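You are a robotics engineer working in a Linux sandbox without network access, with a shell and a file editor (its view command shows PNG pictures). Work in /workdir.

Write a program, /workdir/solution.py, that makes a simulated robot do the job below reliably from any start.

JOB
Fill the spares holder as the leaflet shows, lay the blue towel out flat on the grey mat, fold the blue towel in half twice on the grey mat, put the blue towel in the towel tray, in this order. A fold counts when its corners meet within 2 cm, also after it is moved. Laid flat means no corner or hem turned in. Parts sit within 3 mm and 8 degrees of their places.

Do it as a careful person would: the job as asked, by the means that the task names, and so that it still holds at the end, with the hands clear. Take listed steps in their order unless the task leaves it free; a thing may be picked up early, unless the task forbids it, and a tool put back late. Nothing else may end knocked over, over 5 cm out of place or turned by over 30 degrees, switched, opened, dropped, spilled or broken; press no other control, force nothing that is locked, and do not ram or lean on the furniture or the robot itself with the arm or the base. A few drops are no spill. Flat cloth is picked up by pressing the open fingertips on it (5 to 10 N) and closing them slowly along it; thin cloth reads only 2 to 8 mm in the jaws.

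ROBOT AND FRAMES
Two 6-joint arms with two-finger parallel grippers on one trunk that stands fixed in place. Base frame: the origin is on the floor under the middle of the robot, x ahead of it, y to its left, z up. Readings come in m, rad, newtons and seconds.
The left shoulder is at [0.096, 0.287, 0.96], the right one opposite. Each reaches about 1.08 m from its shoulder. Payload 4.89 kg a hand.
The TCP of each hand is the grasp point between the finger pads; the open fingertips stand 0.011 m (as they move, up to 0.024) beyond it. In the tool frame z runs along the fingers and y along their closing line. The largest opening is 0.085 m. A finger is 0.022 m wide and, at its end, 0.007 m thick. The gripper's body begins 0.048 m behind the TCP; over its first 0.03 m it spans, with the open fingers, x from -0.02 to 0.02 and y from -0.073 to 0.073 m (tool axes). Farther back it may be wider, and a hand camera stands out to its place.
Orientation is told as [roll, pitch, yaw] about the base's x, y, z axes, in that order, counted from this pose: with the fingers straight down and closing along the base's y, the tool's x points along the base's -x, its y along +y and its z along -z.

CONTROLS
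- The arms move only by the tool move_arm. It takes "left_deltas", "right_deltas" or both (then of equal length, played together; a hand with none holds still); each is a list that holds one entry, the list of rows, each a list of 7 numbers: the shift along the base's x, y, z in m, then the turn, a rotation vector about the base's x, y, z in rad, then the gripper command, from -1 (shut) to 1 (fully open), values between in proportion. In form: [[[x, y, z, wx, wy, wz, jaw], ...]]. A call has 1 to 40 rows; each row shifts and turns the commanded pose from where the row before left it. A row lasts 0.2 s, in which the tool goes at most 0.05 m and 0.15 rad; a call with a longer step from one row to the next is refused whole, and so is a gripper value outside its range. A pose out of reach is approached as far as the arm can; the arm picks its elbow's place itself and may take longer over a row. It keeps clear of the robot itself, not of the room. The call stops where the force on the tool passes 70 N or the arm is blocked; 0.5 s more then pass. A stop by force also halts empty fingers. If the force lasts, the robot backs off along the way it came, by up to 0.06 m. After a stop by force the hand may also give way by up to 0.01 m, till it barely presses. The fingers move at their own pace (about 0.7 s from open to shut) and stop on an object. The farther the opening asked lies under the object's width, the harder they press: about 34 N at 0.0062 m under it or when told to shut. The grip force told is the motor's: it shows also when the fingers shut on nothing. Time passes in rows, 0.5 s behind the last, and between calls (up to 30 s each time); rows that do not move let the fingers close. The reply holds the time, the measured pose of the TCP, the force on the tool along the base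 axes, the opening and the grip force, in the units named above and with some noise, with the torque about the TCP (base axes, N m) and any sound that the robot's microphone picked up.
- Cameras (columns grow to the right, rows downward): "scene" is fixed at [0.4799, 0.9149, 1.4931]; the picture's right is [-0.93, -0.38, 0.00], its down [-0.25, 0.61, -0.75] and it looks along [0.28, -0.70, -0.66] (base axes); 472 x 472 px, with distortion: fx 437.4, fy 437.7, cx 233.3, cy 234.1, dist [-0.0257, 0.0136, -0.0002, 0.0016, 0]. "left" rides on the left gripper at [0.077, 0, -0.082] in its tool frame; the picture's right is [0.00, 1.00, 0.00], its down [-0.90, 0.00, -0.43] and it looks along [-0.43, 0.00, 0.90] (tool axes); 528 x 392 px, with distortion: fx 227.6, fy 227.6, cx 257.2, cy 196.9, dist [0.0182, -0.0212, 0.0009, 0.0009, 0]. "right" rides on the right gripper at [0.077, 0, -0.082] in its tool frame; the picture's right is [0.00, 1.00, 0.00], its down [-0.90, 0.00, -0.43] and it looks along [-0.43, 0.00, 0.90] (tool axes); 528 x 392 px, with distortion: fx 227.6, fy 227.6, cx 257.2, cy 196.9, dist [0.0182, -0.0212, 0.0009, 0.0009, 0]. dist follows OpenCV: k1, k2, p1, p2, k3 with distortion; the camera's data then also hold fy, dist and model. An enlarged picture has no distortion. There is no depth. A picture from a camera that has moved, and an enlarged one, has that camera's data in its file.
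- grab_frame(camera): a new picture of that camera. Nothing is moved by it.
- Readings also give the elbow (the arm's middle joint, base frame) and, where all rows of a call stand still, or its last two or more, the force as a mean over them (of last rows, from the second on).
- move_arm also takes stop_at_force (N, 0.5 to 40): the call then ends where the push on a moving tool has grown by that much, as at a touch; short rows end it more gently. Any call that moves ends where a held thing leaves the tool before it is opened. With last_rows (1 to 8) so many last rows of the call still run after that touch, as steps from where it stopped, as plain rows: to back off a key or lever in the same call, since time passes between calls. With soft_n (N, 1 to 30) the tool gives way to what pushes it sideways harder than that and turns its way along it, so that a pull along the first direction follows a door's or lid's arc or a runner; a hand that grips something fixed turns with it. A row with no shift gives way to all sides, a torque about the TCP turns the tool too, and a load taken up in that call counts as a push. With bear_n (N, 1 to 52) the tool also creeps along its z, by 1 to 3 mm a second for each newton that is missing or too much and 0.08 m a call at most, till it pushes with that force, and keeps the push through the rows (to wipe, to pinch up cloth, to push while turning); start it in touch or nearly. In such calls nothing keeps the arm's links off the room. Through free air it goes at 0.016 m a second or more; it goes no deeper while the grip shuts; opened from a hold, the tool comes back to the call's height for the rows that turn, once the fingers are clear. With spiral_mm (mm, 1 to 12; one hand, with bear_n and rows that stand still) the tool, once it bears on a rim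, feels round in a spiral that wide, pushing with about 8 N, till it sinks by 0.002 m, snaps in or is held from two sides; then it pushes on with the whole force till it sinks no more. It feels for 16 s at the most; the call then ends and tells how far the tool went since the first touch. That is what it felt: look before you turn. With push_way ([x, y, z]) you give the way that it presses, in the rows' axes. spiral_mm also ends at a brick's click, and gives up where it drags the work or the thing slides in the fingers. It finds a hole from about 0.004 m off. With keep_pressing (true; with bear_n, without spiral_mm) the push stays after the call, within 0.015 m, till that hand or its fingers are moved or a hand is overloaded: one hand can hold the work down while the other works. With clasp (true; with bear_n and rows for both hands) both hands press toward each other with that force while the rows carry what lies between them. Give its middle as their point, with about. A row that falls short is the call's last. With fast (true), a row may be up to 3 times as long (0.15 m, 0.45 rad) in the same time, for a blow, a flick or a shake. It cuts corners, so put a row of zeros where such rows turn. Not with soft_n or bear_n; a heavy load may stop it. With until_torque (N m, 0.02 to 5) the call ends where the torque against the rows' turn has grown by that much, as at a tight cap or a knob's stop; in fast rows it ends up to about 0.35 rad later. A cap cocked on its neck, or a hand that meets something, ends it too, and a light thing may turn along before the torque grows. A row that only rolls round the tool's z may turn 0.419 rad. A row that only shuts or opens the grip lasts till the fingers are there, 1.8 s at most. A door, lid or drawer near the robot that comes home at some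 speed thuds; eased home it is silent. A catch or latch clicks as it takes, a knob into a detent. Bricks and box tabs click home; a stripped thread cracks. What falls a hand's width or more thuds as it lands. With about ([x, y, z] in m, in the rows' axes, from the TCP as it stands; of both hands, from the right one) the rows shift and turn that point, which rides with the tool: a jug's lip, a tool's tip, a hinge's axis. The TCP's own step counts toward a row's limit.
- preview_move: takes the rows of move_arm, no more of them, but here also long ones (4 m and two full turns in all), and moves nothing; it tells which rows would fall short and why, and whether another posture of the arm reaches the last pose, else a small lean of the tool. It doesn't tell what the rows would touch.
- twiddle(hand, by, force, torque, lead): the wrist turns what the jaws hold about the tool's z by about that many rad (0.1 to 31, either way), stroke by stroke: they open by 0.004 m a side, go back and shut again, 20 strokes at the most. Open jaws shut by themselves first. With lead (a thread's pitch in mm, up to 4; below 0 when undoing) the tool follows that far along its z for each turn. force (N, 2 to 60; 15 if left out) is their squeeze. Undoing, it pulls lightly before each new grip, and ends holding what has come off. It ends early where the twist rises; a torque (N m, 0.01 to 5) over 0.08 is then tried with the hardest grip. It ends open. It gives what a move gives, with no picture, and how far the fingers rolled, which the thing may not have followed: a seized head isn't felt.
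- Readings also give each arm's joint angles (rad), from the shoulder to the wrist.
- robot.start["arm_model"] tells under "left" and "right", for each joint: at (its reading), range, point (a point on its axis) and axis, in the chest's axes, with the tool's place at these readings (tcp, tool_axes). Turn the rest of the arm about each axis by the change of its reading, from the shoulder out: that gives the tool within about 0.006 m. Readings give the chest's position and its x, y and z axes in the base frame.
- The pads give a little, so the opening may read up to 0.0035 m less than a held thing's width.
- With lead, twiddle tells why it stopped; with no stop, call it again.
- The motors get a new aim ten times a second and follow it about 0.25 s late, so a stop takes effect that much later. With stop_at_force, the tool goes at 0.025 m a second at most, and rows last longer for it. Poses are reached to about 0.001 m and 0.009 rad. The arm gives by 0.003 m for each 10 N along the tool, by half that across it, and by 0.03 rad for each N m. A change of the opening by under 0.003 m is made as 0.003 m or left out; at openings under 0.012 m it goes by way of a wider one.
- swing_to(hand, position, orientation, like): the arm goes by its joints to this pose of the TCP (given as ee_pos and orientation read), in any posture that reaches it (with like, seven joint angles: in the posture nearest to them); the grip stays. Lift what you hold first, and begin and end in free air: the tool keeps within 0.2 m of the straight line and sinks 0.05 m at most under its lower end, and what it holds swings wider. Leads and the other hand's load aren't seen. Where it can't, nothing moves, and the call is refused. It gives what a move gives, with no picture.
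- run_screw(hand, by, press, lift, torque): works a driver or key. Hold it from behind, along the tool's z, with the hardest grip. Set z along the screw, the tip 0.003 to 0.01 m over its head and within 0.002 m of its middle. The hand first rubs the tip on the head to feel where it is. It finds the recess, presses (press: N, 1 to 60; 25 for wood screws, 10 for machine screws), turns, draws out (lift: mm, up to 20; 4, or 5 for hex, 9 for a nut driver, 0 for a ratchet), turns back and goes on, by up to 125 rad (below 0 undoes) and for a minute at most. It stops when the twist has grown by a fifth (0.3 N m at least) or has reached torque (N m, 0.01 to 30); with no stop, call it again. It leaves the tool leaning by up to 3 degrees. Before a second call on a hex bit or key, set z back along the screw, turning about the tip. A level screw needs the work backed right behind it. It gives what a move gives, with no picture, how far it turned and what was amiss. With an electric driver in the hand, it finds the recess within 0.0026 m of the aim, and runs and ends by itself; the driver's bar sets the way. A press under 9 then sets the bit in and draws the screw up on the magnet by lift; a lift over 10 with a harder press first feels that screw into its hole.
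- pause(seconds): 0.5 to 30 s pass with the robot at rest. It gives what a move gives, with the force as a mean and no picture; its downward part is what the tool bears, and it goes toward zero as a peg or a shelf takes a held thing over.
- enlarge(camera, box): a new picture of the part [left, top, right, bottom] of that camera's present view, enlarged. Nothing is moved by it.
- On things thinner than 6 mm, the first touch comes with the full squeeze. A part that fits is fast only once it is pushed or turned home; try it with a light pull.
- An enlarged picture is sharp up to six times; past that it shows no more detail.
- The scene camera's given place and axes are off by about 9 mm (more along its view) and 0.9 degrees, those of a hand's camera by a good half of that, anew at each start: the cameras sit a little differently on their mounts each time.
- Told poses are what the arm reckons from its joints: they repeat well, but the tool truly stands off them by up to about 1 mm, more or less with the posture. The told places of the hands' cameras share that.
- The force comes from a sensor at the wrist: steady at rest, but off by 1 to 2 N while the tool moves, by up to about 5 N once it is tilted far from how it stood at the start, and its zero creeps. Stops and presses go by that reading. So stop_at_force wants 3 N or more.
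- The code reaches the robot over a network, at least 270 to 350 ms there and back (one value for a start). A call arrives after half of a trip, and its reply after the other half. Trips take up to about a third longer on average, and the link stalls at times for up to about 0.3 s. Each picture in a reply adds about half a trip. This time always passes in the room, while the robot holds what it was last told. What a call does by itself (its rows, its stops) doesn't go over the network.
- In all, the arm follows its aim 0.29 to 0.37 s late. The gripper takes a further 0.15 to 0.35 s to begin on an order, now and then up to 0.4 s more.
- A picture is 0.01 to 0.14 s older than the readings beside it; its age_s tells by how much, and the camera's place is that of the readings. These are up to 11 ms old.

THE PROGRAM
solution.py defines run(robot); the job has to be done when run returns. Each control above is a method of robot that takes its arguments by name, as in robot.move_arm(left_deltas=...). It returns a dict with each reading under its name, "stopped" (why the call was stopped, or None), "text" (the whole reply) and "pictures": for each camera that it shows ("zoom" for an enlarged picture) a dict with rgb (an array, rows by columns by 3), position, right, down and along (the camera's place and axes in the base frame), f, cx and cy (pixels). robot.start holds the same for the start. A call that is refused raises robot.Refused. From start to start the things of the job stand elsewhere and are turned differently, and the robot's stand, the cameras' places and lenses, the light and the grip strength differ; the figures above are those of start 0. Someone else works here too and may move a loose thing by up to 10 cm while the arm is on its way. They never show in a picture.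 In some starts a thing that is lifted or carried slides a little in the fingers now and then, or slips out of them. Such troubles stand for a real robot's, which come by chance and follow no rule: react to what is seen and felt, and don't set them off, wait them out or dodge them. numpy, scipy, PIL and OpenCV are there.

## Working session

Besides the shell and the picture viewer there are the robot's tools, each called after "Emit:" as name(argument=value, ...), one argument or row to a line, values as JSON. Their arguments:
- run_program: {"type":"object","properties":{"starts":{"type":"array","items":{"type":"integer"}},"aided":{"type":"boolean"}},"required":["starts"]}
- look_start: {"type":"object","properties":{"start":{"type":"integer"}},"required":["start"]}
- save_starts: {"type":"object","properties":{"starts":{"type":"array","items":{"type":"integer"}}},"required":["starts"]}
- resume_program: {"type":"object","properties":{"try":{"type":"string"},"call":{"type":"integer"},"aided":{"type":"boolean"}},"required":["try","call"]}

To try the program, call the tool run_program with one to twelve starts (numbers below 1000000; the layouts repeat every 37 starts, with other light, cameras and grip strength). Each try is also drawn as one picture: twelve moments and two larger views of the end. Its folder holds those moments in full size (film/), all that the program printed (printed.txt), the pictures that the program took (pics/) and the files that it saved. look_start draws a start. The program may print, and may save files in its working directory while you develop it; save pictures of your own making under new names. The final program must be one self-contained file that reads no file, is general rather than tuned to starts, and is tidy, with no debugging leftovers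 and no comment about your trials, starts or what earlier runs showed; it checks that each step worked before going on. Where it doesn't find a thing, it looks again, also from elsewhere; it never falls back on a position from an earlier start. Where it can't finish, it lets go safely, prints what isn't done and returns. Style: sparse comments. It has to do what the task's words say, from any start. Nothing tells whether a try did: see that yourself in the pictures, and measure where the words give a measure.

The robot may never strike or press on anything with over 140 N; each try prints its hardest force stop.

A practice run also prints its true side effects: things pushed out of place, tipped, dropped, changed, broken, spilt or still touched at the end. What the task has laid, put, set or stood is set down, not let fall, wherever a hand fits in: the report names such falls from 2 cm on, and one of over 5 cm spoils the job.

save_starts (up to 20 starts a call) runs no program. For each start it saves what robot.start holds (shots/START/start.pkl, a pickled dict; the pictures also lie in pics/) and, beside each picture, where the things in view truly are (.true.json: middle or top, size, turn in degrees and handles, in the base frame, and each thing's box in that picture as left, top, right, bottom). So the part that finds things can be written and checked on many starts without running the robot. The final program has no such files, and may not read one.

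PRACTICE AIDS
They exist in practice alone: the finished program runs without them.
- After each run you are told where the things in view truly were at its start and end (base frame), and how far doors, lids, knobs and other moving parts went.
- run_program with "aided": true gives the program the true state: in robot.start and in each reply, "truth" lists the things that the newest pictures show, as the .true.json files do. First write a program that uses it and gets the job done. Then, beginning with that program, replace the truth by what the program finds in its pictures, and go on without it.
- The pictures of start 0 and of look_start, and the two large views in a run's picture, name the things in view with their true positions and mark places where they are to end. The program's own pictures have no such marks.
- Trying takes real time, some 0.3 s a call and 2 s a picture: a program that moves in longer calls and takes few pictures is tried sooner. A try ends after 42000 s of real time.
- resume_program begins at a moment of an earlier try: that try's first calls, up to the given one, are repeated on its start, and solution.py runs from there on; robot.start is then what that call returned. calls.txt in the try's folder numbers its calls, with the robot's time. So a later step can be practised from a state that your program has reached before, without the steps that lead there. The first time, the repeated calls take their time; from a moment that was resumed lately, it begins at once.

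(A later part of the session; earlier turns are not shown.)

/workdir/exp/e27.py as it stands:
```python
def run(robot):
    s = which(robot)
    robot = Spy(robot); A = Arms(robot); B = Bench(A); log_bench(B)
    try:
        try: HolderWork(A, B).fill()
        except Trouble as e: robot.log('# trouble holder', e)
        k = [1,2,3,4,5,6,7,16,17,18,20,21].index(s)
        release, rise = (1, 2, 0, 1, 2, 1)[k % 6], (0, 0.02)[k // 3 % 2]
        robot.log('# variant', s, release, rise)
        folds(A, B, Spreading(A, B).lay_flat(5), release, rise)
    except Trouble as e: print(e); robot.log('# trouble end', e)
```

Emit:
run_program(
  starts=[1,2,3,4,5,6,7,16,17,18,20,21],
  aided=true,
)

```text
start 1: the program ran to its end; ended at 630 s after 255 calls; force stops 0; side effects: none; picture: runs/031_start1/film.png
truly, at the start (base frame, m): wide torch cup middle [0.852, 0.4, 0.764], turned 67.0 degrees; wide torch cup middle [0.722, 0.393, 0.764], turned 57.0 degrees; gas lens middle [0.736, 0.456, 0.762], turned 146.0 degrees; gas lens middle [0.787, 0.414, 0.762], turned -144.0 degrees; gas lens middle [0.733, 0.592, 0.762], turned -129.0 degrees; small torch cup middle [0.798, 0.487, 0.763], turned -155.0 degrees; small torch cup middle [0.705, 0.335, 0.763], turned -107.0 degrees; small torch cup middle [0.808, 0.338, 0.763], turned -169.0 degrees; torch back cap middle [0.764, 0.343, 0.761], turned 23.0 degrees; torch back cap middle [0.684, 0.545, 0.761], turned 102.0 degrees; blue towel middle [0.762, -0.237, 0.755], its own corners [[0.732, -0.249, 0.741], [0.699, -0.292, 0.762], [0.716, -0.276, 0.753], [0.849, -0.139, 0.741]], 28% lying open; grey mat top [0.871, 0.1, 0.744], turned -90.0 degrees; towel tray top [1.021, -0.245, 0.744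], turned -90.0 degrees
truly, at the end (base frame, m): wide torch cup middle [0.946, 0.475, 0.769], turned 123.0 degrees; wide torch cup middle [0.945, 0.522, 0.769], turned 66.0 degrees; gas lens middle [0.946, 0.43, 0.767], turned 149.0 degrees; gas lens middle [0.945, 0.345, 0.767], turned -145.0 degrees; gas lens middle [0.946, 0.387, 0.767], turned -142.0 degrees; small torch cup middle [0.897, 0.478, 0.769], turned -156.0 degrees; small torch cup middle [0.897, 0.522, 0.768], turned -92.0 degrees; small torch cup middle [0.898, 0.435, 0.768], turned -161.0 degrees; torch back cap middle [0.897, 0.389, 0.766], turned 27.0 degrees; torch back cap middle [0.897, 0.345, 0.766], turned 85.0 degrees; blue towel middle [1.019, -0.24, 0.748], its own corners [[0.962, -0.164, 0.753], [0.957, -0.158, 0.746], [0.96, -0.158, 0.749], [0.962, -0.162, 0.751]], 26% lying open; grey mat top [0.871, 0.1, 0.744], turned -90.0 degrees; towel tray top [1.021, -0.245, 0.744], turned -90.0 degrees; towel tray middle [1.021, -0.245, 0.755], turned -90.0 degrees; safety goggles middle [1.246, -0.361, 0.777], turned -78.0 degrees

start 2: the program ran to its end; ended at 805 s after 319 calls; force stops 0; side effects: none; picture: runs/031_start2/film.png
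truly, at the start (base frame, m): wide torch cup middle [0.691, 0.378, 0.764], turned 5.0 degrees; wide torch cup middle [0.74, 0.31, 0.764], turned 121.0 degrees; gas lens middle [0.687, 0.176, 0.762], turned -89.0 degrees; gas lens middle [0.745, 0.41, 0.762], turned 42.0 degrees; gas lens middle [0.811, 0.25, 0.762], turned -147.0 degrees; small torch cup middle [0.686, 0.48, 0.763], turned 91.0 degrees; small torch cup middle [0.704, 0.261, 0.763], turned 88.0 degrees; small torch cup middle [0.786, 0.367, 0.763], turned -111.0 degrees; torch back cap middle [0.65, 0.194, 0.761], turned -32.0 degrees; torch back cap middle [0.757, 0.25, 0.761], turned -45.0 degrees; blue towel middle [0.702, -0.398, 0.757], its own corners [[0.681, -0.404, 0.741], [0.647, -0.457, 0.762], [0.685, -0.388, 0.776], [0.777, -0.312, 0.741]], 26% lying open; grey mat top [0.821, -0.05, 0.744], turned -90.0 degrees; towel tray top [0.973, -0.377, 0.744], turned -89.0 degrees; towel tray middle [0.973, -0.377, 0.755], turned -89.0 degrees
truly, at the end (base frame, m): wide torch cup middle [0.895, 0.324, 0.769], turned -47.0 degrees; wide torch cup middle [0.895, 0.372, 0.769], turned 127.0 degrees; gas lens middle [0.895, 0.196, 0.767], turned -173.0 degrees; gas lens middle [0.896, 0.279, 0.767], turned 52.0 degrees; gas lens middle [0.895, 0.238, 0.767], turned -131.0 degrees; small torch cup middle [0.848, 0.372, 0.768], turned 81.0 degrees; small torch cup middle [0.848, 0.329, 0.769], turned 96.0 degrees; small torch cup middle [0.848, 0.285, 0.769], turned -105.0 degrees; torch back cap middle [0.847, 0.195, 0.766], turned -26.0 degrees; torch back cap middle [0.848, 0.24, 0.766], turned -45.0 degrees; blue towel middle [0.988, -0.376, 0.749], its own corners [[0.971, -0.292, 0.754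], [0.944, -0.279, 0.756], [0.944, -0.28, 0.755], [0.934, -0.301, 0.745]], 28% lying open; grey mat top [0.821, -0.05, 0.744], turned -90.0 degrees; towel tray top [0.973, -0.377, 0.744], turned -89.0 degrees; towel tray middle [0.973, -0.377, 0.755], turned -89.0 degrees; safety goggles middle [1.196, -0.51, 0.777], turned -78.0 degrees
holder: the gas lens slipped from the fingers

start 3: the program ran to its end; ended at 630 s after 246 calls; force stops 0; side effects: none; picture: runs/031_start3/film.png
truly, at the start (base frame, m): wide torch cup middle [0.662, 0.274, 0.764], turned -68.0 degrees; wide torch cup middle [0.731, 0.523, 0.764], turned 66.0 degrees; gas lens middle [0.725, 0.305, 0.762], turned 122.0 degrees; gas lens middle [0.61, 0.211, 0.762], turned -109.0 degrees; gas lens middle [0.658, 0.331, 0.762], turned 57.0 degrees; small torch cup middle [0.649, 0.453, 0.763], turned 165.0 degrees; small torch cup middle [0.769, 0.317, 0.763], turned -27.0 degrees; small torch cup middle [0.716, 0.444, 0.763], turned -19.0 degrees; torch back cap middle [0.707, 0.401, 0.761], turned -24.0 degrees; torch back cap middle [0.749, 0.372, 0.761], turned 107.0 degrees; blue towel middle [0.718, -0.394, 0.757], its own corners [[0.696, -0.399, 0.741], [0.7, -0.478, 0.745], [0.681, -0.431, 0.778], [0.807, -0.306, 0.741]], 28% lying open; grey mat top [0.821, 0.0, 0.744], turned -90.0 degrees; towel tray top [0.971, -0.345, 0.744], turned -90.0 degrees
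truly, at the end (base frame, m): wide torch cup middle [0.896, 0.375, 0.769], turned -107.0 degrees; wide torch cup middle [0.894, 0.422, 0.769], turned 57.0 degrees; gas lens middle [0.896, 0.245, 0.767], turned 131.0 degrees; gas lens middle [0.895, 0.287, 0.767], turned -96.0 degrees; gas lens middle [0.896, 0.33, 0.767], turned 56.0 degrees; small torch cup middle [0.847, 0.378, 0.769], turned 160.0 degrees; small torch cup middle [0.848, 0.423, 0.769], turned -18.0 degrees; small torch cup middle [0.848, 0.335, 0.769], turned -17.0 degrees; torch back cap middle [0.848, 0.246, 0.766], turned -34.0 degrees; torch back cap middle [0.848, 0.289, 0.766], turned 102.0 degrees; blue towel middle [0.96, -0.32, 0.749], its own corners [[0.924, -0.24, 0.764], [0.918, -0.234, 0.766], [0.923, -0.234, 0.772], [0.919, -0.241, 0.76]], 27% lying open; grey mat top [0.821, 0.0, 0.744], turned -90.0 degrees; towel tray top [0.971, -0.345, 0.744], turned -90.0 degrees; towel tray middle [0.971, -0.345, 0.755], turned -90.0 degrees; safety goggles middle [1.196, -0.46, 0.777], turned -78.0 degrees

start 4: the program ran to its end; ended at 702 s after 282 calls; force stops 0; side effects: none; picture: runs/031_start4/film.png
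truly, at the start (base frame, m): wide torch cup middle [0.666, 0.243, 0.764], turned 11.0 degrees; wide torch cup middle [0.87, 0.546, 0.764], turned 82.0 degrees; gas lens middle [0.678, 0.339, 0.762], turned -170.0 degrees; gas lens middle [0.681, 0.422, 0.762], turned -151.0 degrees; gas lens middle [0.725, 0.438, 0.762], turned 9.0 degrees; small torch cup middle [0.653, 0.298, 0.763], turned 95.0 degrees; small torch cup middle [0.714, 0.496, 0.763], turned 55.0 degrees; small torch cup middle [0.658, 0.498, 0.763], turned -164.0 degrees; torch back cap middle [0.777, 0.415, 0.761], turned -69.0 degrees; torch back cap middle [0.811, 0.258, 0.761], turned 119.0 degrees; blue towel middle [0.748, -0.35, 0.76], its own corners [[0.714, -0.356, 0.741], [0.72, -0.44, 0.763], [0.685, -0.37, 0.773], [0.824, -0.25, 0.741]], 24% lying open; grey mat top [0.821, 0.0, 0.744], turned -90.0 degrees
truly, at the end (base frame, m): wide torch cup middle [0.896, 0.422, 0.769], turned 30.0 degrees; wide torch cup middle [0.896, 0.375, 0.769], turned 20.0 degrees; gas lens middle [0.895, 0.245, 0.767], turned 176.0 degrees; gas lens middle [0.896, 0.33, 0.767], turned -156.0 degrees; gas lens middle [0.895, 0.288, 0.767], turned -1.0 degrees; small torch cup middle [0.848, 0.423, 0.769], turned 107.0 degrees; small torch cup middle [0.847, 0.335, 0.769], turned 42.0 degrees; small torch cup middle [0.848, 0.379, 0.768], turned -173.0 degrees; torch back cap middle [0.847, 0.289, 0.766], turned -78.0 degrees; torch back cap middle [0.848, 0.246, 0.766], turned 119.0 degrees; blue towel middle [0.978, -0.343, 0.749], its own corners [[0.921, -0.264, 0.745], [0.922, -0.262, 0.746], [0.917, -0.261, 0.748], [0.917, -0.268, 0.75]], 25% lying open; grey mat top [0.821, 0.0, 0.744],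 turned -90.0 degrees; towel tray top [0.971, -0.345, 0.744], turned -90.0 degrees; towel tray middle [0.971, -0.345, 0.755], turned -90.0 degrees; safety goggles middle [1.196, -0.46, 0.777], turned -78.0 degrees

start 5: the program ran to its end; ended at 750 s after 296 calls; force stops 0; side effects: none; picture: runs/031_start5/film.png
truly, at the start (base frame, m): wide torch cup middle [0.688, 0.378, 0.764], turned -140.0 degrees; wide torch cup middle [0.77, 0.372, 0.764], turned -141.0 degrees; gas lens middle [0.695, 0.294, 0.762], turned -126.0 degrees; gas lens middle [0.76, 0.29, 0.762], turned 47.0 degrees; gas lens middle [0.643, 0.293, 0.762], turned -179.0 degrees; small torch cup middle [0.713, 0.425, 0.763], turned -87.0 degrees; small torch cup middle [0.88, 0.569, 0.763], turned -69.0 degrees; small torch cup middle [0.681, 0.492, 0.763], turned 134.0 degrees; torch back cap middle [0.73, 0.52, 0.761], turned 12.0 degrees; torch back cap middle [0.774, 0.54, 0.761], turned 45.0 degrees; blue towel middle [0.727, -0.348, 0.756], its own corners [[0.704, -0.353, 0.741], [0.71, -0.423, 0.752], [0.696, -0.379, 0.766], [0.826, -0.274, 0.741]], 29% lying open; grey mat top [0.821, 0.05, 0.744], turned -90.0 degrees; towel tray top [0.971, -0.295, 0.744], turned -90.0 degrees
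truly, at the end (base frame, m): wide torch cup middle [0.896, 0.425, 0.769], turned -76.0 degrees; wide torch cup middle [0.896, 0.473, 0.769], turned -133.0 degrees; gas lens middle [0.895, 0.337, 0.767], turned -119.0 degrees; gas lens middle [0.895, 0.38, 0.767], turned 60.0 degrees; gas lens middle [0.896, 0.295, 0.767], turned 38.0 degrees; small torch cup middle [0.847, 0.428, 0.769], turned -86.0 degrees; small torch cup middle [0.848, 0.473, 0.769], turned -75.0 degrees; small torch cup middle [0.847, 0.384, 0.769], turned 124.0 degrees; torch back cap middle [0.847, 0.339, 0.766], turned -1.0 degrees; torch back cap middle [0.847, 0.295, 0.766], turned 27.0 degrees; blue towel middle [0.955, -0.27, 0.749], its own corners [[0.914, -0.188, 0.762], [0.902, -0.186, 0.745], [0.906, -0.185, 0.748], [0.907, -0.184, 0.762]], 25% lying open; grey mat top [0.821, 0.05, 0.744], turned -90.0 degrees; towel tray top [0.971, -0.295, 0.744], turned -90.0 degrees; towel tray middle [0.971, -0.295, 0.755], turned -90.0 degrees; safety goggles middle [1.196, -0.41, 0.777], turned -78.0 degrees
holder: the gas lens slipped from the fingers

start 6: the program ran to its end; ended at 670 s after 274 calls; force stops 0; side effects: none; picture: runs/031_start6/film.png
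truly, at the start (base frame, m): wide torch cup middle [0.788, 0.308, 0.764], turned 91.0 degrees; wide torch cup middle [0.718, 0.379, 0.764], turned -155.0 degrees; gas lens middle [0.709, 0.324, 0.762], turned -46.0 degrees; gas lens middle [0.745, 0.456, 0.762], turned 60.0 degrees; gas lens middle [0.653, 0.358, 0.762], turned -138.0 degrees; small torch cup middle [0.661, 0.484, 0.763], turned 116.0 degrees; small torch cup middle [0.91, 0.536, 0.763], turned -67.0 degrees; small torch cup middle [0.744, 0.508, 0.763], turned -62.0 degrees; torch back cap middle [0.765, 0.417, 0.761], turned 82.0 degrees; torch back cap middle [0.828, 0.262, 0.761], turned -165.0 degrees; blue towel middle [0.714, -0.3, 0.757], its own corners [[0.696, -0.297, 0.741], [0.65, -0.346, 0.762], [0.658, -0.325, 0.76], [0.816, -0.24, 0.741]], 24% lying open; grey mat top [0.821, 0.05, 0.744], turned -90.0 degrees; towel tray top [0.971, -0.295, 0.744], turned -90.0 degrees
truly, at the end (base frame, m): wide torch cup middle [0.896, 0.473, 0.769], turned 103.0 degrees; wide torch cup middle [0.896, 0.425, 0.769], turned -92.0 degrees; gas lens middle [0.895, 0.337, 0.767], turned -41.0 degrees; gas lens middle [0.896, 0.295, 0.767], turned 74.0 degrees; gas lens middle [0.896, 0.38, 0.767], turned -133.0 degrees; small torch cup middle [0.848, 0.428, 0.769], turned 112.0 degrees; small torch cup middle [0.846, 0.384, 0.769], turned -77.0 degrees; small torch cup middle [0.847, 0.472, 0.769], turned -64.0 degrees; torch back cap middle [0.847, 0.339, 0.766], turned 77.0 degrees; torch back cap middle [0.847, 0.295, 0.766], turned -162.0 degrees; blue towel middle [0.965, -0.3, 0.748], its own corners [[0.905, -0.229, 0.761], [0.896, -0.224, 0.746], [0.902, -0.223, 0.747], [0.901,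 -0.227, 0.754]], 26% lying open; grey mat top [0.821, 0.05, 0.744], turned -90.0 degrees; towel tray top [0.971, -0.295, 0.744], turned -90.0 degrees; towel tray middle [0.971, -0.295, 0.755], turned -90.0 degrees; safety goggles middle [1.196, -0.41, 0.777], turned -78.0 degrees
holder: the wide cup is not in the fingers

start 7: the program ran to its end; ended at 642 s after 263 calls; force stops 0; side effects: none; picture: runs/031_start7/film.png
truly, at the start (base frame, m): wide torch cup middle [0.728, 0.294, 0.764], turned -89.0 degrees; wide torch cup middle [0.806, 0.317, 0.764], turned 99.0 degrees; gas lens middle [0.72, 0.523, 0.762], turned 103.0 degrees; gas lens middle [0.751, 0.427, 0.762], turned 38.0 degrees; gas lens middle [0.669, 0.302, 0.762], turned -34.0 degrees; small torch cup middle [0.951, 0.441, 0.763], turned 65.0 degrees; small torch cup middle [0.791, 0.407, 0.763], turned 179.0 degrees; small torch cup middle [0.675, 0.231, 0.763], turned -108.0 degrees; torch back cap middle [0.7, 0.479, 0.761], turned 96.0 degrees; torch back cap middle [0.729, 0.368, 0.761], turned 124.0 degrees; blue towel middle [0.71, -0.327, 0.757], its own corners [[0.69, -0.336, 0.741], [0.649, -0.386, 0.767], [0.698, -0.313, 0.778], [0.795, -0.24, 0.741]], 27% lying open; grey mat top [0.821, 0.0, 0.744], turned -90.0 degrees; towel tray top [0.971, -0.345, 0.744], turned -90.0 degrees
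truly, at the end (base frame, m): wide torch cup middle [0.894, 0.422, 0.769], turned -78.0 degrees; wide torch cup middle [0.894, 0.374, 0.769], turned 55.0 degrees; gas lens middle [0.896, 0.329, 0.767], turned 94.0 degrees; gas lens middle [0.895, 0.288, 0.767], turned 38.0 degrees; gas lens middle [0.896, 0.246, 0.767], turned -22.0 degrees; small torch cup middle [0.846, 0.334, 0.769], turned 58.0 degrees; small torch cup middle [0.848, 0.422, 0.768], turned -179.0 degrees; small torch cup middle [0.848, 0.379, 0.769], turned -93.0 degrees; torch back cap middle [0.847, 0.289, 0.766], turned 82.0 degrees; torch back cap middle [0.847, 0.245, 0.766], turned 116.0 degrees; blue towel middle [0.96, -0.332, 0.748], its own corners [[0.926, -0.249, 0.764], [0.902, -0.246, 0.745], [0.913, -0.245, 0.748], [0.919, -0.246, 0.756]], 27% lying open; grey mat top [0.821, 0.0, 0.744], turned -90.0 degrees; towel tray top [0.971, -0.345, 0.744], turned -90.0 degrees; towel tray middle [0.971, -0.345, 0.755], turned -90.0 degrees; safety goggles middle [1.196, -0.46, 0.777], turned -78.0 degrees

start 16: the program ran to its end; ended at 661 s after 263 calls; force stops 0; side effects: none; picture: runs/031_start16/film.png
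truly, at the start (base frame, m): wide torch cup middle [0.781, 0.445, 0.764], turned 85.0 degrees; wide torch cup middle [0.684, 0.306, 0.764], turned -172.0 degrees; gas lens middle [0.778, 0.565, 0.762], turned -39.0 degrees; gas lens middle [0.756, 0.318, 0.762], turned -107.0 degrees; gas lens middle [0.727, 0.424, 0.762], turned 158.0 degrees; small torch cup middle [0.683, 0.577, 0.763], turned -47.0 degrees; small torch cup middle [0.728, 0.547, 0.763], turned 83.0 degrees; small torch cup middle [0.716, 0.47, 0.763], turned -118.0 degrees; torch back cap middle [0.662, 0.393, 0.761], turned -68.0 degrees; torch back cap middle [0.8, 0.28, 0.761], turned 42.0 degrees; blue towel middle [0.72, -0.303, 0.758], its own corners [[0.692, -0.312, 0.741], [0.662, -0.36, 0.76], [0.663, -0.338, 0.76], [0.816, -0.223, 0.741]], 25% lying open; grey mat top [0.821, 0.05, 0.744], turned -90.0 degrees; towel tray top [0.973, -0.299, 0.744], turned -90.0 degrees
truly, at the end (base frame, m): wide torch cup middle [0.895, 0.472, 0.769], turned 87.0 degrees; wide torch cup middle [0.896, 0.426, 0.769], turned -101.0 degrees; gas lens middle [0.895, 0.38, 0.767], turned -51.0 degrees; gas lens middle [0.896, 0.295, 0.767], turned -103.0 degrees; gas lens middle [0.895, 0.337, 0.767], turned 155.0 degrees; small torch cup middle [0.848, 0.384, 0.769], turned -63.0 degrees; small torch cup middle [0.848, 0.429, 0.769], turned 75.0 degrees; small torch cup middle [0.847, 0.472, 0.768], turned -118.0 degrees; torch back cap middle [0.848, 0.296, 0.766], turned -74.0 degrees; torch back cap middle [0.848, 0.34, 0.766], turned 47.0 degrees; blue towel middle [0.941, -0.217, 0.76], its own corners [[1.048, -0.213, 0.747], [0.87, -0.102, 0.745], [0.878, -0.096, 0.745], [1.044, -0.205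, 0.745]], 29% lying open; grey mat top [0.821, 0.05, 0.744], turned -90.0 degrees; towel tray top [0.973, -0.299, 0.744], turned -90.0 degrees; towel tray middle [0.973, -0.299, 0.755], turned -90.0 degrees; safety goggles middle [1.196, -0.41, 0.777], turned -78.0 degrees
towel: stopped in row 36 (left hand): the held thing left the tool; the commanded pose is now the measured one
towel: stopped in row 36 (left hand): the held thing left the tool; the commanded pose is now the measured one

start 17: the program ran to its end; ended at 635 s after 255 calls; force stops 0; side effects: none; picture: runs/031_start17/film.png
truly, at the start (base frame, m): wide torch cup middle [0.688, 0.443, 0.764], turned 124.0 degrees; wide torch cup middle [0.783, 0.268, 0.764], turned 78.0 degrees; gas lens middle [0.834, 0.564, 0.762], turned -132.0 degrees; gas lens middle [0.761, 0.474, 0.762], turned -177.0 degrees; gas lens middle [0.724, 0.327, 0.762], turned -40.0 degrees; small torch cup middle [0.722, 0.56, 0.763], turned 130.0 degrees; small torch cup middle [0.665, 0.297, 0.763], turned -129.0 degrees; small torch cup middle [0.639, 0.443, 0.763], turned -148.0 degrees; torch back cap middle [0.639, 0.347, 0.761], turned -104.0 degrees; torch back cap middle [0.673, 0.395, 0.761], turned 0.0 degrees; blue towel middle [0.747, -0.308, 0.756], its own corners [[0.726, -0.312, 0.741], [0.7, -0.376, 0.767], [0.698, -0.328, 0.767], [0.833, -0.218, 0.741]], 27% lying open; grey mat top [0.821, 0.05, 0.744], turned -90.0 degrees; towel tray top [0.971, -0.295, 0.744], turned -90.0 degrees
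truly, at the end (base frame, m): wide torch cup middle [0.896, 0.425, 0.769], turned 164.0 degrees; wide torch cup middle [0.896, 0.473, 0.769], turned 103.0 degrees; gas lens middle [0.896, 0.38, 0.767], turned -144.0 degrees; gas lens middle [0.895, 0.295, 0.767], turned 173.0 degrees; gas lens middle [0.896, 0.337, 0.767], turned -34.0 degrees; small torch cup middle [0.846, 0.472, 0.769], turned 124.0 degrees; small torch cup middle [0.848, 0.428, 0.769], turned -117.0 degrees; small torch cup middle [0.848, 0.384, 0.769], turned -152.0 degrees; torch back cap middle [0.847, 0.339, 0.766], turned -103.0 degrees; torch back cap middle [0.847, 0.295, 0.766], turned -6.0 degrees; blue towel middle [0.952, -0.275, 0.748], its own corners [[0.893, -0.199, 0.757], [0.894, -0.192, 0.748], [0.899, -0.191, 0.748], [0.894, -0.195, 0.754]], 26% lying open; grey mat top [0.821, 0.05, 0.744], turned -90.0 degrees; towel tray top [0.971, -0.295, 0.744], turned -90.0 degrees; towel tray middle [0.971, -0.295, 0.755], turned -90.0 degrees; safety goggles middle [1.196, -0.41, 0.777], turned -78.0 degrees

start 18: the program ran to its end; ended at 652 s after 281 calls; force stops 0; side effects: none; picture: runs/031_start18/film.png
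truly, at the start (base frame, m): wide torch cup middle [0.674, 0.485, 0.764], turned -145.0 degrees; wide torch cup middle [0.606, 0.321, 0.764], turned 147.0 degrees; gas lens middle [0.686, 0.344, 0.762], turned 23.0 degrees; gas lens middle [0.777, 0.201, 0.762], turned -25.0 degrees; gas lens middle [0.656, 0.191, 0.762], turned -104.0 degrees; small torch cup middle [0.753, 0.288, 0.763], turned 136.0 degrees; small torch cup middle [0.703, 0.407, 0.763], turned 109.0 degrees; small torch cup middle [0.808, 0.278, 0.763], turned -111.0 degrees; torch back cap middle [0.699, 0.297, 0.761], turned -118.0 degrees; torch back cap middle [0.718, 0.191, 0.761], turned 96.0 degrees; blue towel middle [0.716, -0.389, 0.756], its own corners [[0.699, -0.394, 0.741], [0.661, -0.448, 0.758], [0.662, -0.453, 0.757], [0.831, -0.321, 0.741]], 29% lying open; grey mat top [0.821, -0.05, 0.744], turned -90.0 degrees; towel tray top [0.973, -0.394, 0.744], turned -90.0 degrees
truly, at the end (base frame, m): wide torch cup middle [0.896, 0.373, 0.769], turned -151.0 degrees; wide torch cup middle [0.896, 0.325, 0.769], turned 97.0 degrees; gas lens middle [0.896, 0.195, 0.767], turned 27.0 degrees; gas lens middle [0.895, 0.28, 0.767], turned -7.0 degrees; gas lens middle [0.894, 0.238, 0.767], turned -79.0 degrees; small torch cup middle [0.848, 0.329, 0.769], turned 140.0 degrees; small torch cup middle [0.847, 0.372, 0.769], turned 107.0 degrees; small torch cup middle [0.847, 0.284, 0.769], turned -100.0 degrees; torch back cap middle [0.848, 0.195, 0.766], turned -123.0 degrees; torch back cap middle [0.848, 0.24, 0.766], turned 103.0 degrees; blue towel middle [0.679, -0.04, 0.732], its own corners [[0.826, -0.179, 0.745], [0.825, 0.097, 0.745], [0.605, 0.092, 0.665], [0.61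, -0.162, 0.665]], 75% lying open; grey mat top [0.821, -0.05, 0.744], turned -90.0 degrees; towel tray top [0.973, -0.394, 0.744], turned -90.0 degrees
towel: the towel would not slide to the table's edge
towel: the towel would not slide to the table's edge
towel: the towel would not slide to the table's edge
the towel is not laid flat

start 20: the program ran to its end; ended at 648 s after 262 calls; force stops 0; side effects: none; picture: runs/031_start20/film.png
truly, at the start (base frame, m): wide torch cup middle [0.638, 0.366, 0.764], turned 152.0 degrees; wide torch cup middle [0.703, 0.414, 0.764], turned -145.0 degrees; gas lens middle [0.704, 0.285, 0.762], turned 129.0 degrees; gas lens middle [0.777, 0.282, 0.762], turned -64.0 degrees; gas lens middle [0.677, 0.468, 0.762], turned 13.0 degrees; small torch cup middle [0.736, 0.325, 0.763], turned -91.0 degrees; small torch cup middle [0.785, 0.361, 0.763], turned -48.0 degrees; small torch cup middle [0.754, 0.491, 0.763], turned 143.0 degrees; torch back cap middle [0.705, 0.359, 0.761], turned 96.0 degrees; torch back cap middle [0.759, 0.552, 0.761], turned -43.0 degrees; blue towel middle [0.743, -0.352, 0.759], its own corners [[0.726, -0.353, 0.741], [0.707, -0.419, 0.766], [0.794, -0.369, 0.798], [0.827, -0.269, 0.741]], 28% lying open; grey mat top [0.821, 0.0, 0.744], turned -90.0 degrees; towel tray top [0.971, -0.345, 0.744], turned -90.0 degrees
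truly, at the end (base frame, m): wide torch cup middle [0.895, 0.375, 0.769], turned 104.0 degrees; wide torch cup middle [0.894, 0.424, 0.769], turned -146.0 degrees; gas lens middle [0.896, 0.246, 0.767], turned 141.0 degrees; gas lens middle [0.896, 0.287, 0.767], turned -56.0 degrees; gas lens middle [0.895, 0.329, 0.767], turned 4.0 degrees; small torch cup middle [0.848, 0.423, 0.769], turned -81.0 degrees; small torch cup middle [0.848, 0.378, 0.769], turned -45.0 degrees; small torch cup middle [0.848, 0.335, 0.769], turned 132.0 degrees; torch back cap middle [0.848, 0.289, 0.766], turned 92.0 degrees; torch back cap middle [0.847, 0.245, 0.766], turned -67.0 degrees; blue towel middle [0.957, -0.32, 0.749], its own corners [[0.907, -0.236, 0.757], [0.905, -0.235, 0.746], [0.91, -0.238, 0.749], [0.902, -0.234, 0.757]], 25% lying open; grey mat top [0.821, 0.0, 0.744], turned -90.0 degrees; towel tray top [0.971, -0.345, 0.744], turned -90.0 degrees; towel tray middle [0.971, -0.345, 0.755], turned -90.0 degrees; safety goggles middle [1.196, -0.46, 0.777], turned -78.0 degrees

start 21: the program ran to its end; ended at 631 s after 265 calls; force stops 0; side effects: none; picture: runs/031_start21/film.png
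truly, at the start (base frame, m): wide torch cup middle [0.748, 0.244, 0.764], turned 128.0 degrees; wide torch cup middle [0.799, 0.507, 0.764], turned 34.0 degrees; gas lens middle [0.79, 0.398, 0.762], turned -19.0 degrees; gas lens middle [0.877, 0.536, 0.762], turned -142.0 degrees; gas lens middle [0.735, 0.381, 0.762], turned 97.0 degrees; small torch cup middle [0.812, 0.242, 0.763], turned -137.0 degrees; small torch cup middle [0.75, 0.422, 0.763], turned 81.0 degrees; small torch cup middle [0.834, 0.438, 0.763], turned 99.0 degrees; torch back cap middle [0.752, 0.309, 0.761], turned 174.0 degrees; torch back cap middle [0.69, 0.282, 0.761], turned 100.0 degrees; blue towel middle [0.748, -0.36, 0.758], its own corners [[0.73, -0.368, 0.741], [0.701, -0.421, 0.761], [0.704, -0.413, 0.761], [0.822, -0.277, 0.741]], 24% lying open; grey mat top [0.871, 0.0, 0.744], turned -90.0 degrees; towel tray top [1.021, -0.345, 0.744], turned -90.0 degrees
truly, at the end (base frame, m): wide torch cup middle [0.946, 0.375, 0.769], turned 91.0 degrees; wide torch cup middle [0.945, 0.422, 0.769], turned 27.0 degrees; gas lens middle [0.945, 0.287, 0.767], turned -23.0 degrees; gas lens middle [0.946, 0.329, 0.767], turned -151.0 degrees; gas lens middle [0.945, 0.246, 0.767], turned 66.0 degrees; small torch cup middle [0.896, 0.378, 0.769], turned -125.0 degrees; small torch cup middle [0.898, 0.423, 0.769], turned 81.0 degrees; small torch cup middle [0.898, 0.335, 0.769], turned 92.0 degrees; torch back cap middle [0.898, 0.289, 0.766], turned 175.0 degrees; torch back cap middle [0.898, 0.246, 0.766], turned 102.0 degrees; blue towel middle [1.008, -0.316, 0.748], its own corners [[0.965, -0.234, 0.767], [0.958, -0.234, 0.756], [0.963, -0.234, 0.757], [0.963, -0.244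, 0.761]], 26% lying open; grey mat top [0.871, 0.0, 0.744], turned -90.0 degrees; towel tray top [1.021, -0.345, 0.744], turned -90.0 degrees; towel tray middle [1.021, -0.345, 0.755], turned -90.0 degrees; safety goggles middle [1.246, -0.461, 0.777], turned -78.0 degrees
```

```bash
cd /workdir && ls && wc -l src/*.py exp/c26.py exp/e27.py && cat build.sh sq.sh
```

```text
build.sh
crop.py
dm.py
dn.py
ed.py
exp
fstrip.py
lastc.py
lg.sh
mock.py
mont.py
off.py
pics
pk.py
plans.py
runs
sheet.py
shots
show.sh
sm.sh
solution.py
sq.sh
src
src_v2
src_v3
src_v4
src_v5
src_v6
src_v7
start0
strip.py
t_cal.py
t_cl.py
t_col.py
t_cross.py
t_det.py
t_det2.py
t_dry.py
t_dry2.py
t_dry3.py
t_dry4.py
t_dry5.py
t_dry6.py
t_dry7.py
t_edge.py
t_f1.py
t_flat.py
t_hold.py
t_hold2.py
t_par.py
t_par2.py
t_par3.py
t_q4.py
t_tray.py
view
  304 src/10_core.py
  172 src/20_sight.py
  463 src/30_parts.py
  504 src/40_cloth.py
  122 src/50_fold.py
   45 src/base0.py
  105 src/dev.py
   21 exp/c26.py
   11 exp/e27.py
 1747 total
#!/bin/bash
cat src/[1-8]0_*.py src/dev.py "$@" > solution.py; python3 -c "import solution"; date
#!/bin/bash
# sq.sh RUN pattern [width] [starts]: one line per start
for d in $(ls -d runs/$1_start* | sort -V); do s=${d##*start}; [ -n "$4" ] && ! [[ " $4 " == *" $s "* ]] && continue
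echo "== $s: $(grep -h '^#' $d/log.txt | grep -E "$2" | sed -E "s/^# //; s/[][(),']//g; s/left/l/g; s/right/r/g; s/grip/g/; s/the towel //; s/survey/S/; s/share //; s/truth /t/; s/overhang/o/; s/ +/ /g; s/ skew/ k/; s/would not slide.*/noslide/; s/trouble/T/; s/result //; s/gaps //; s/ 0\.00/ ./g" | tr '\n' ';' | cut -c1-${3:-600})"; done
```

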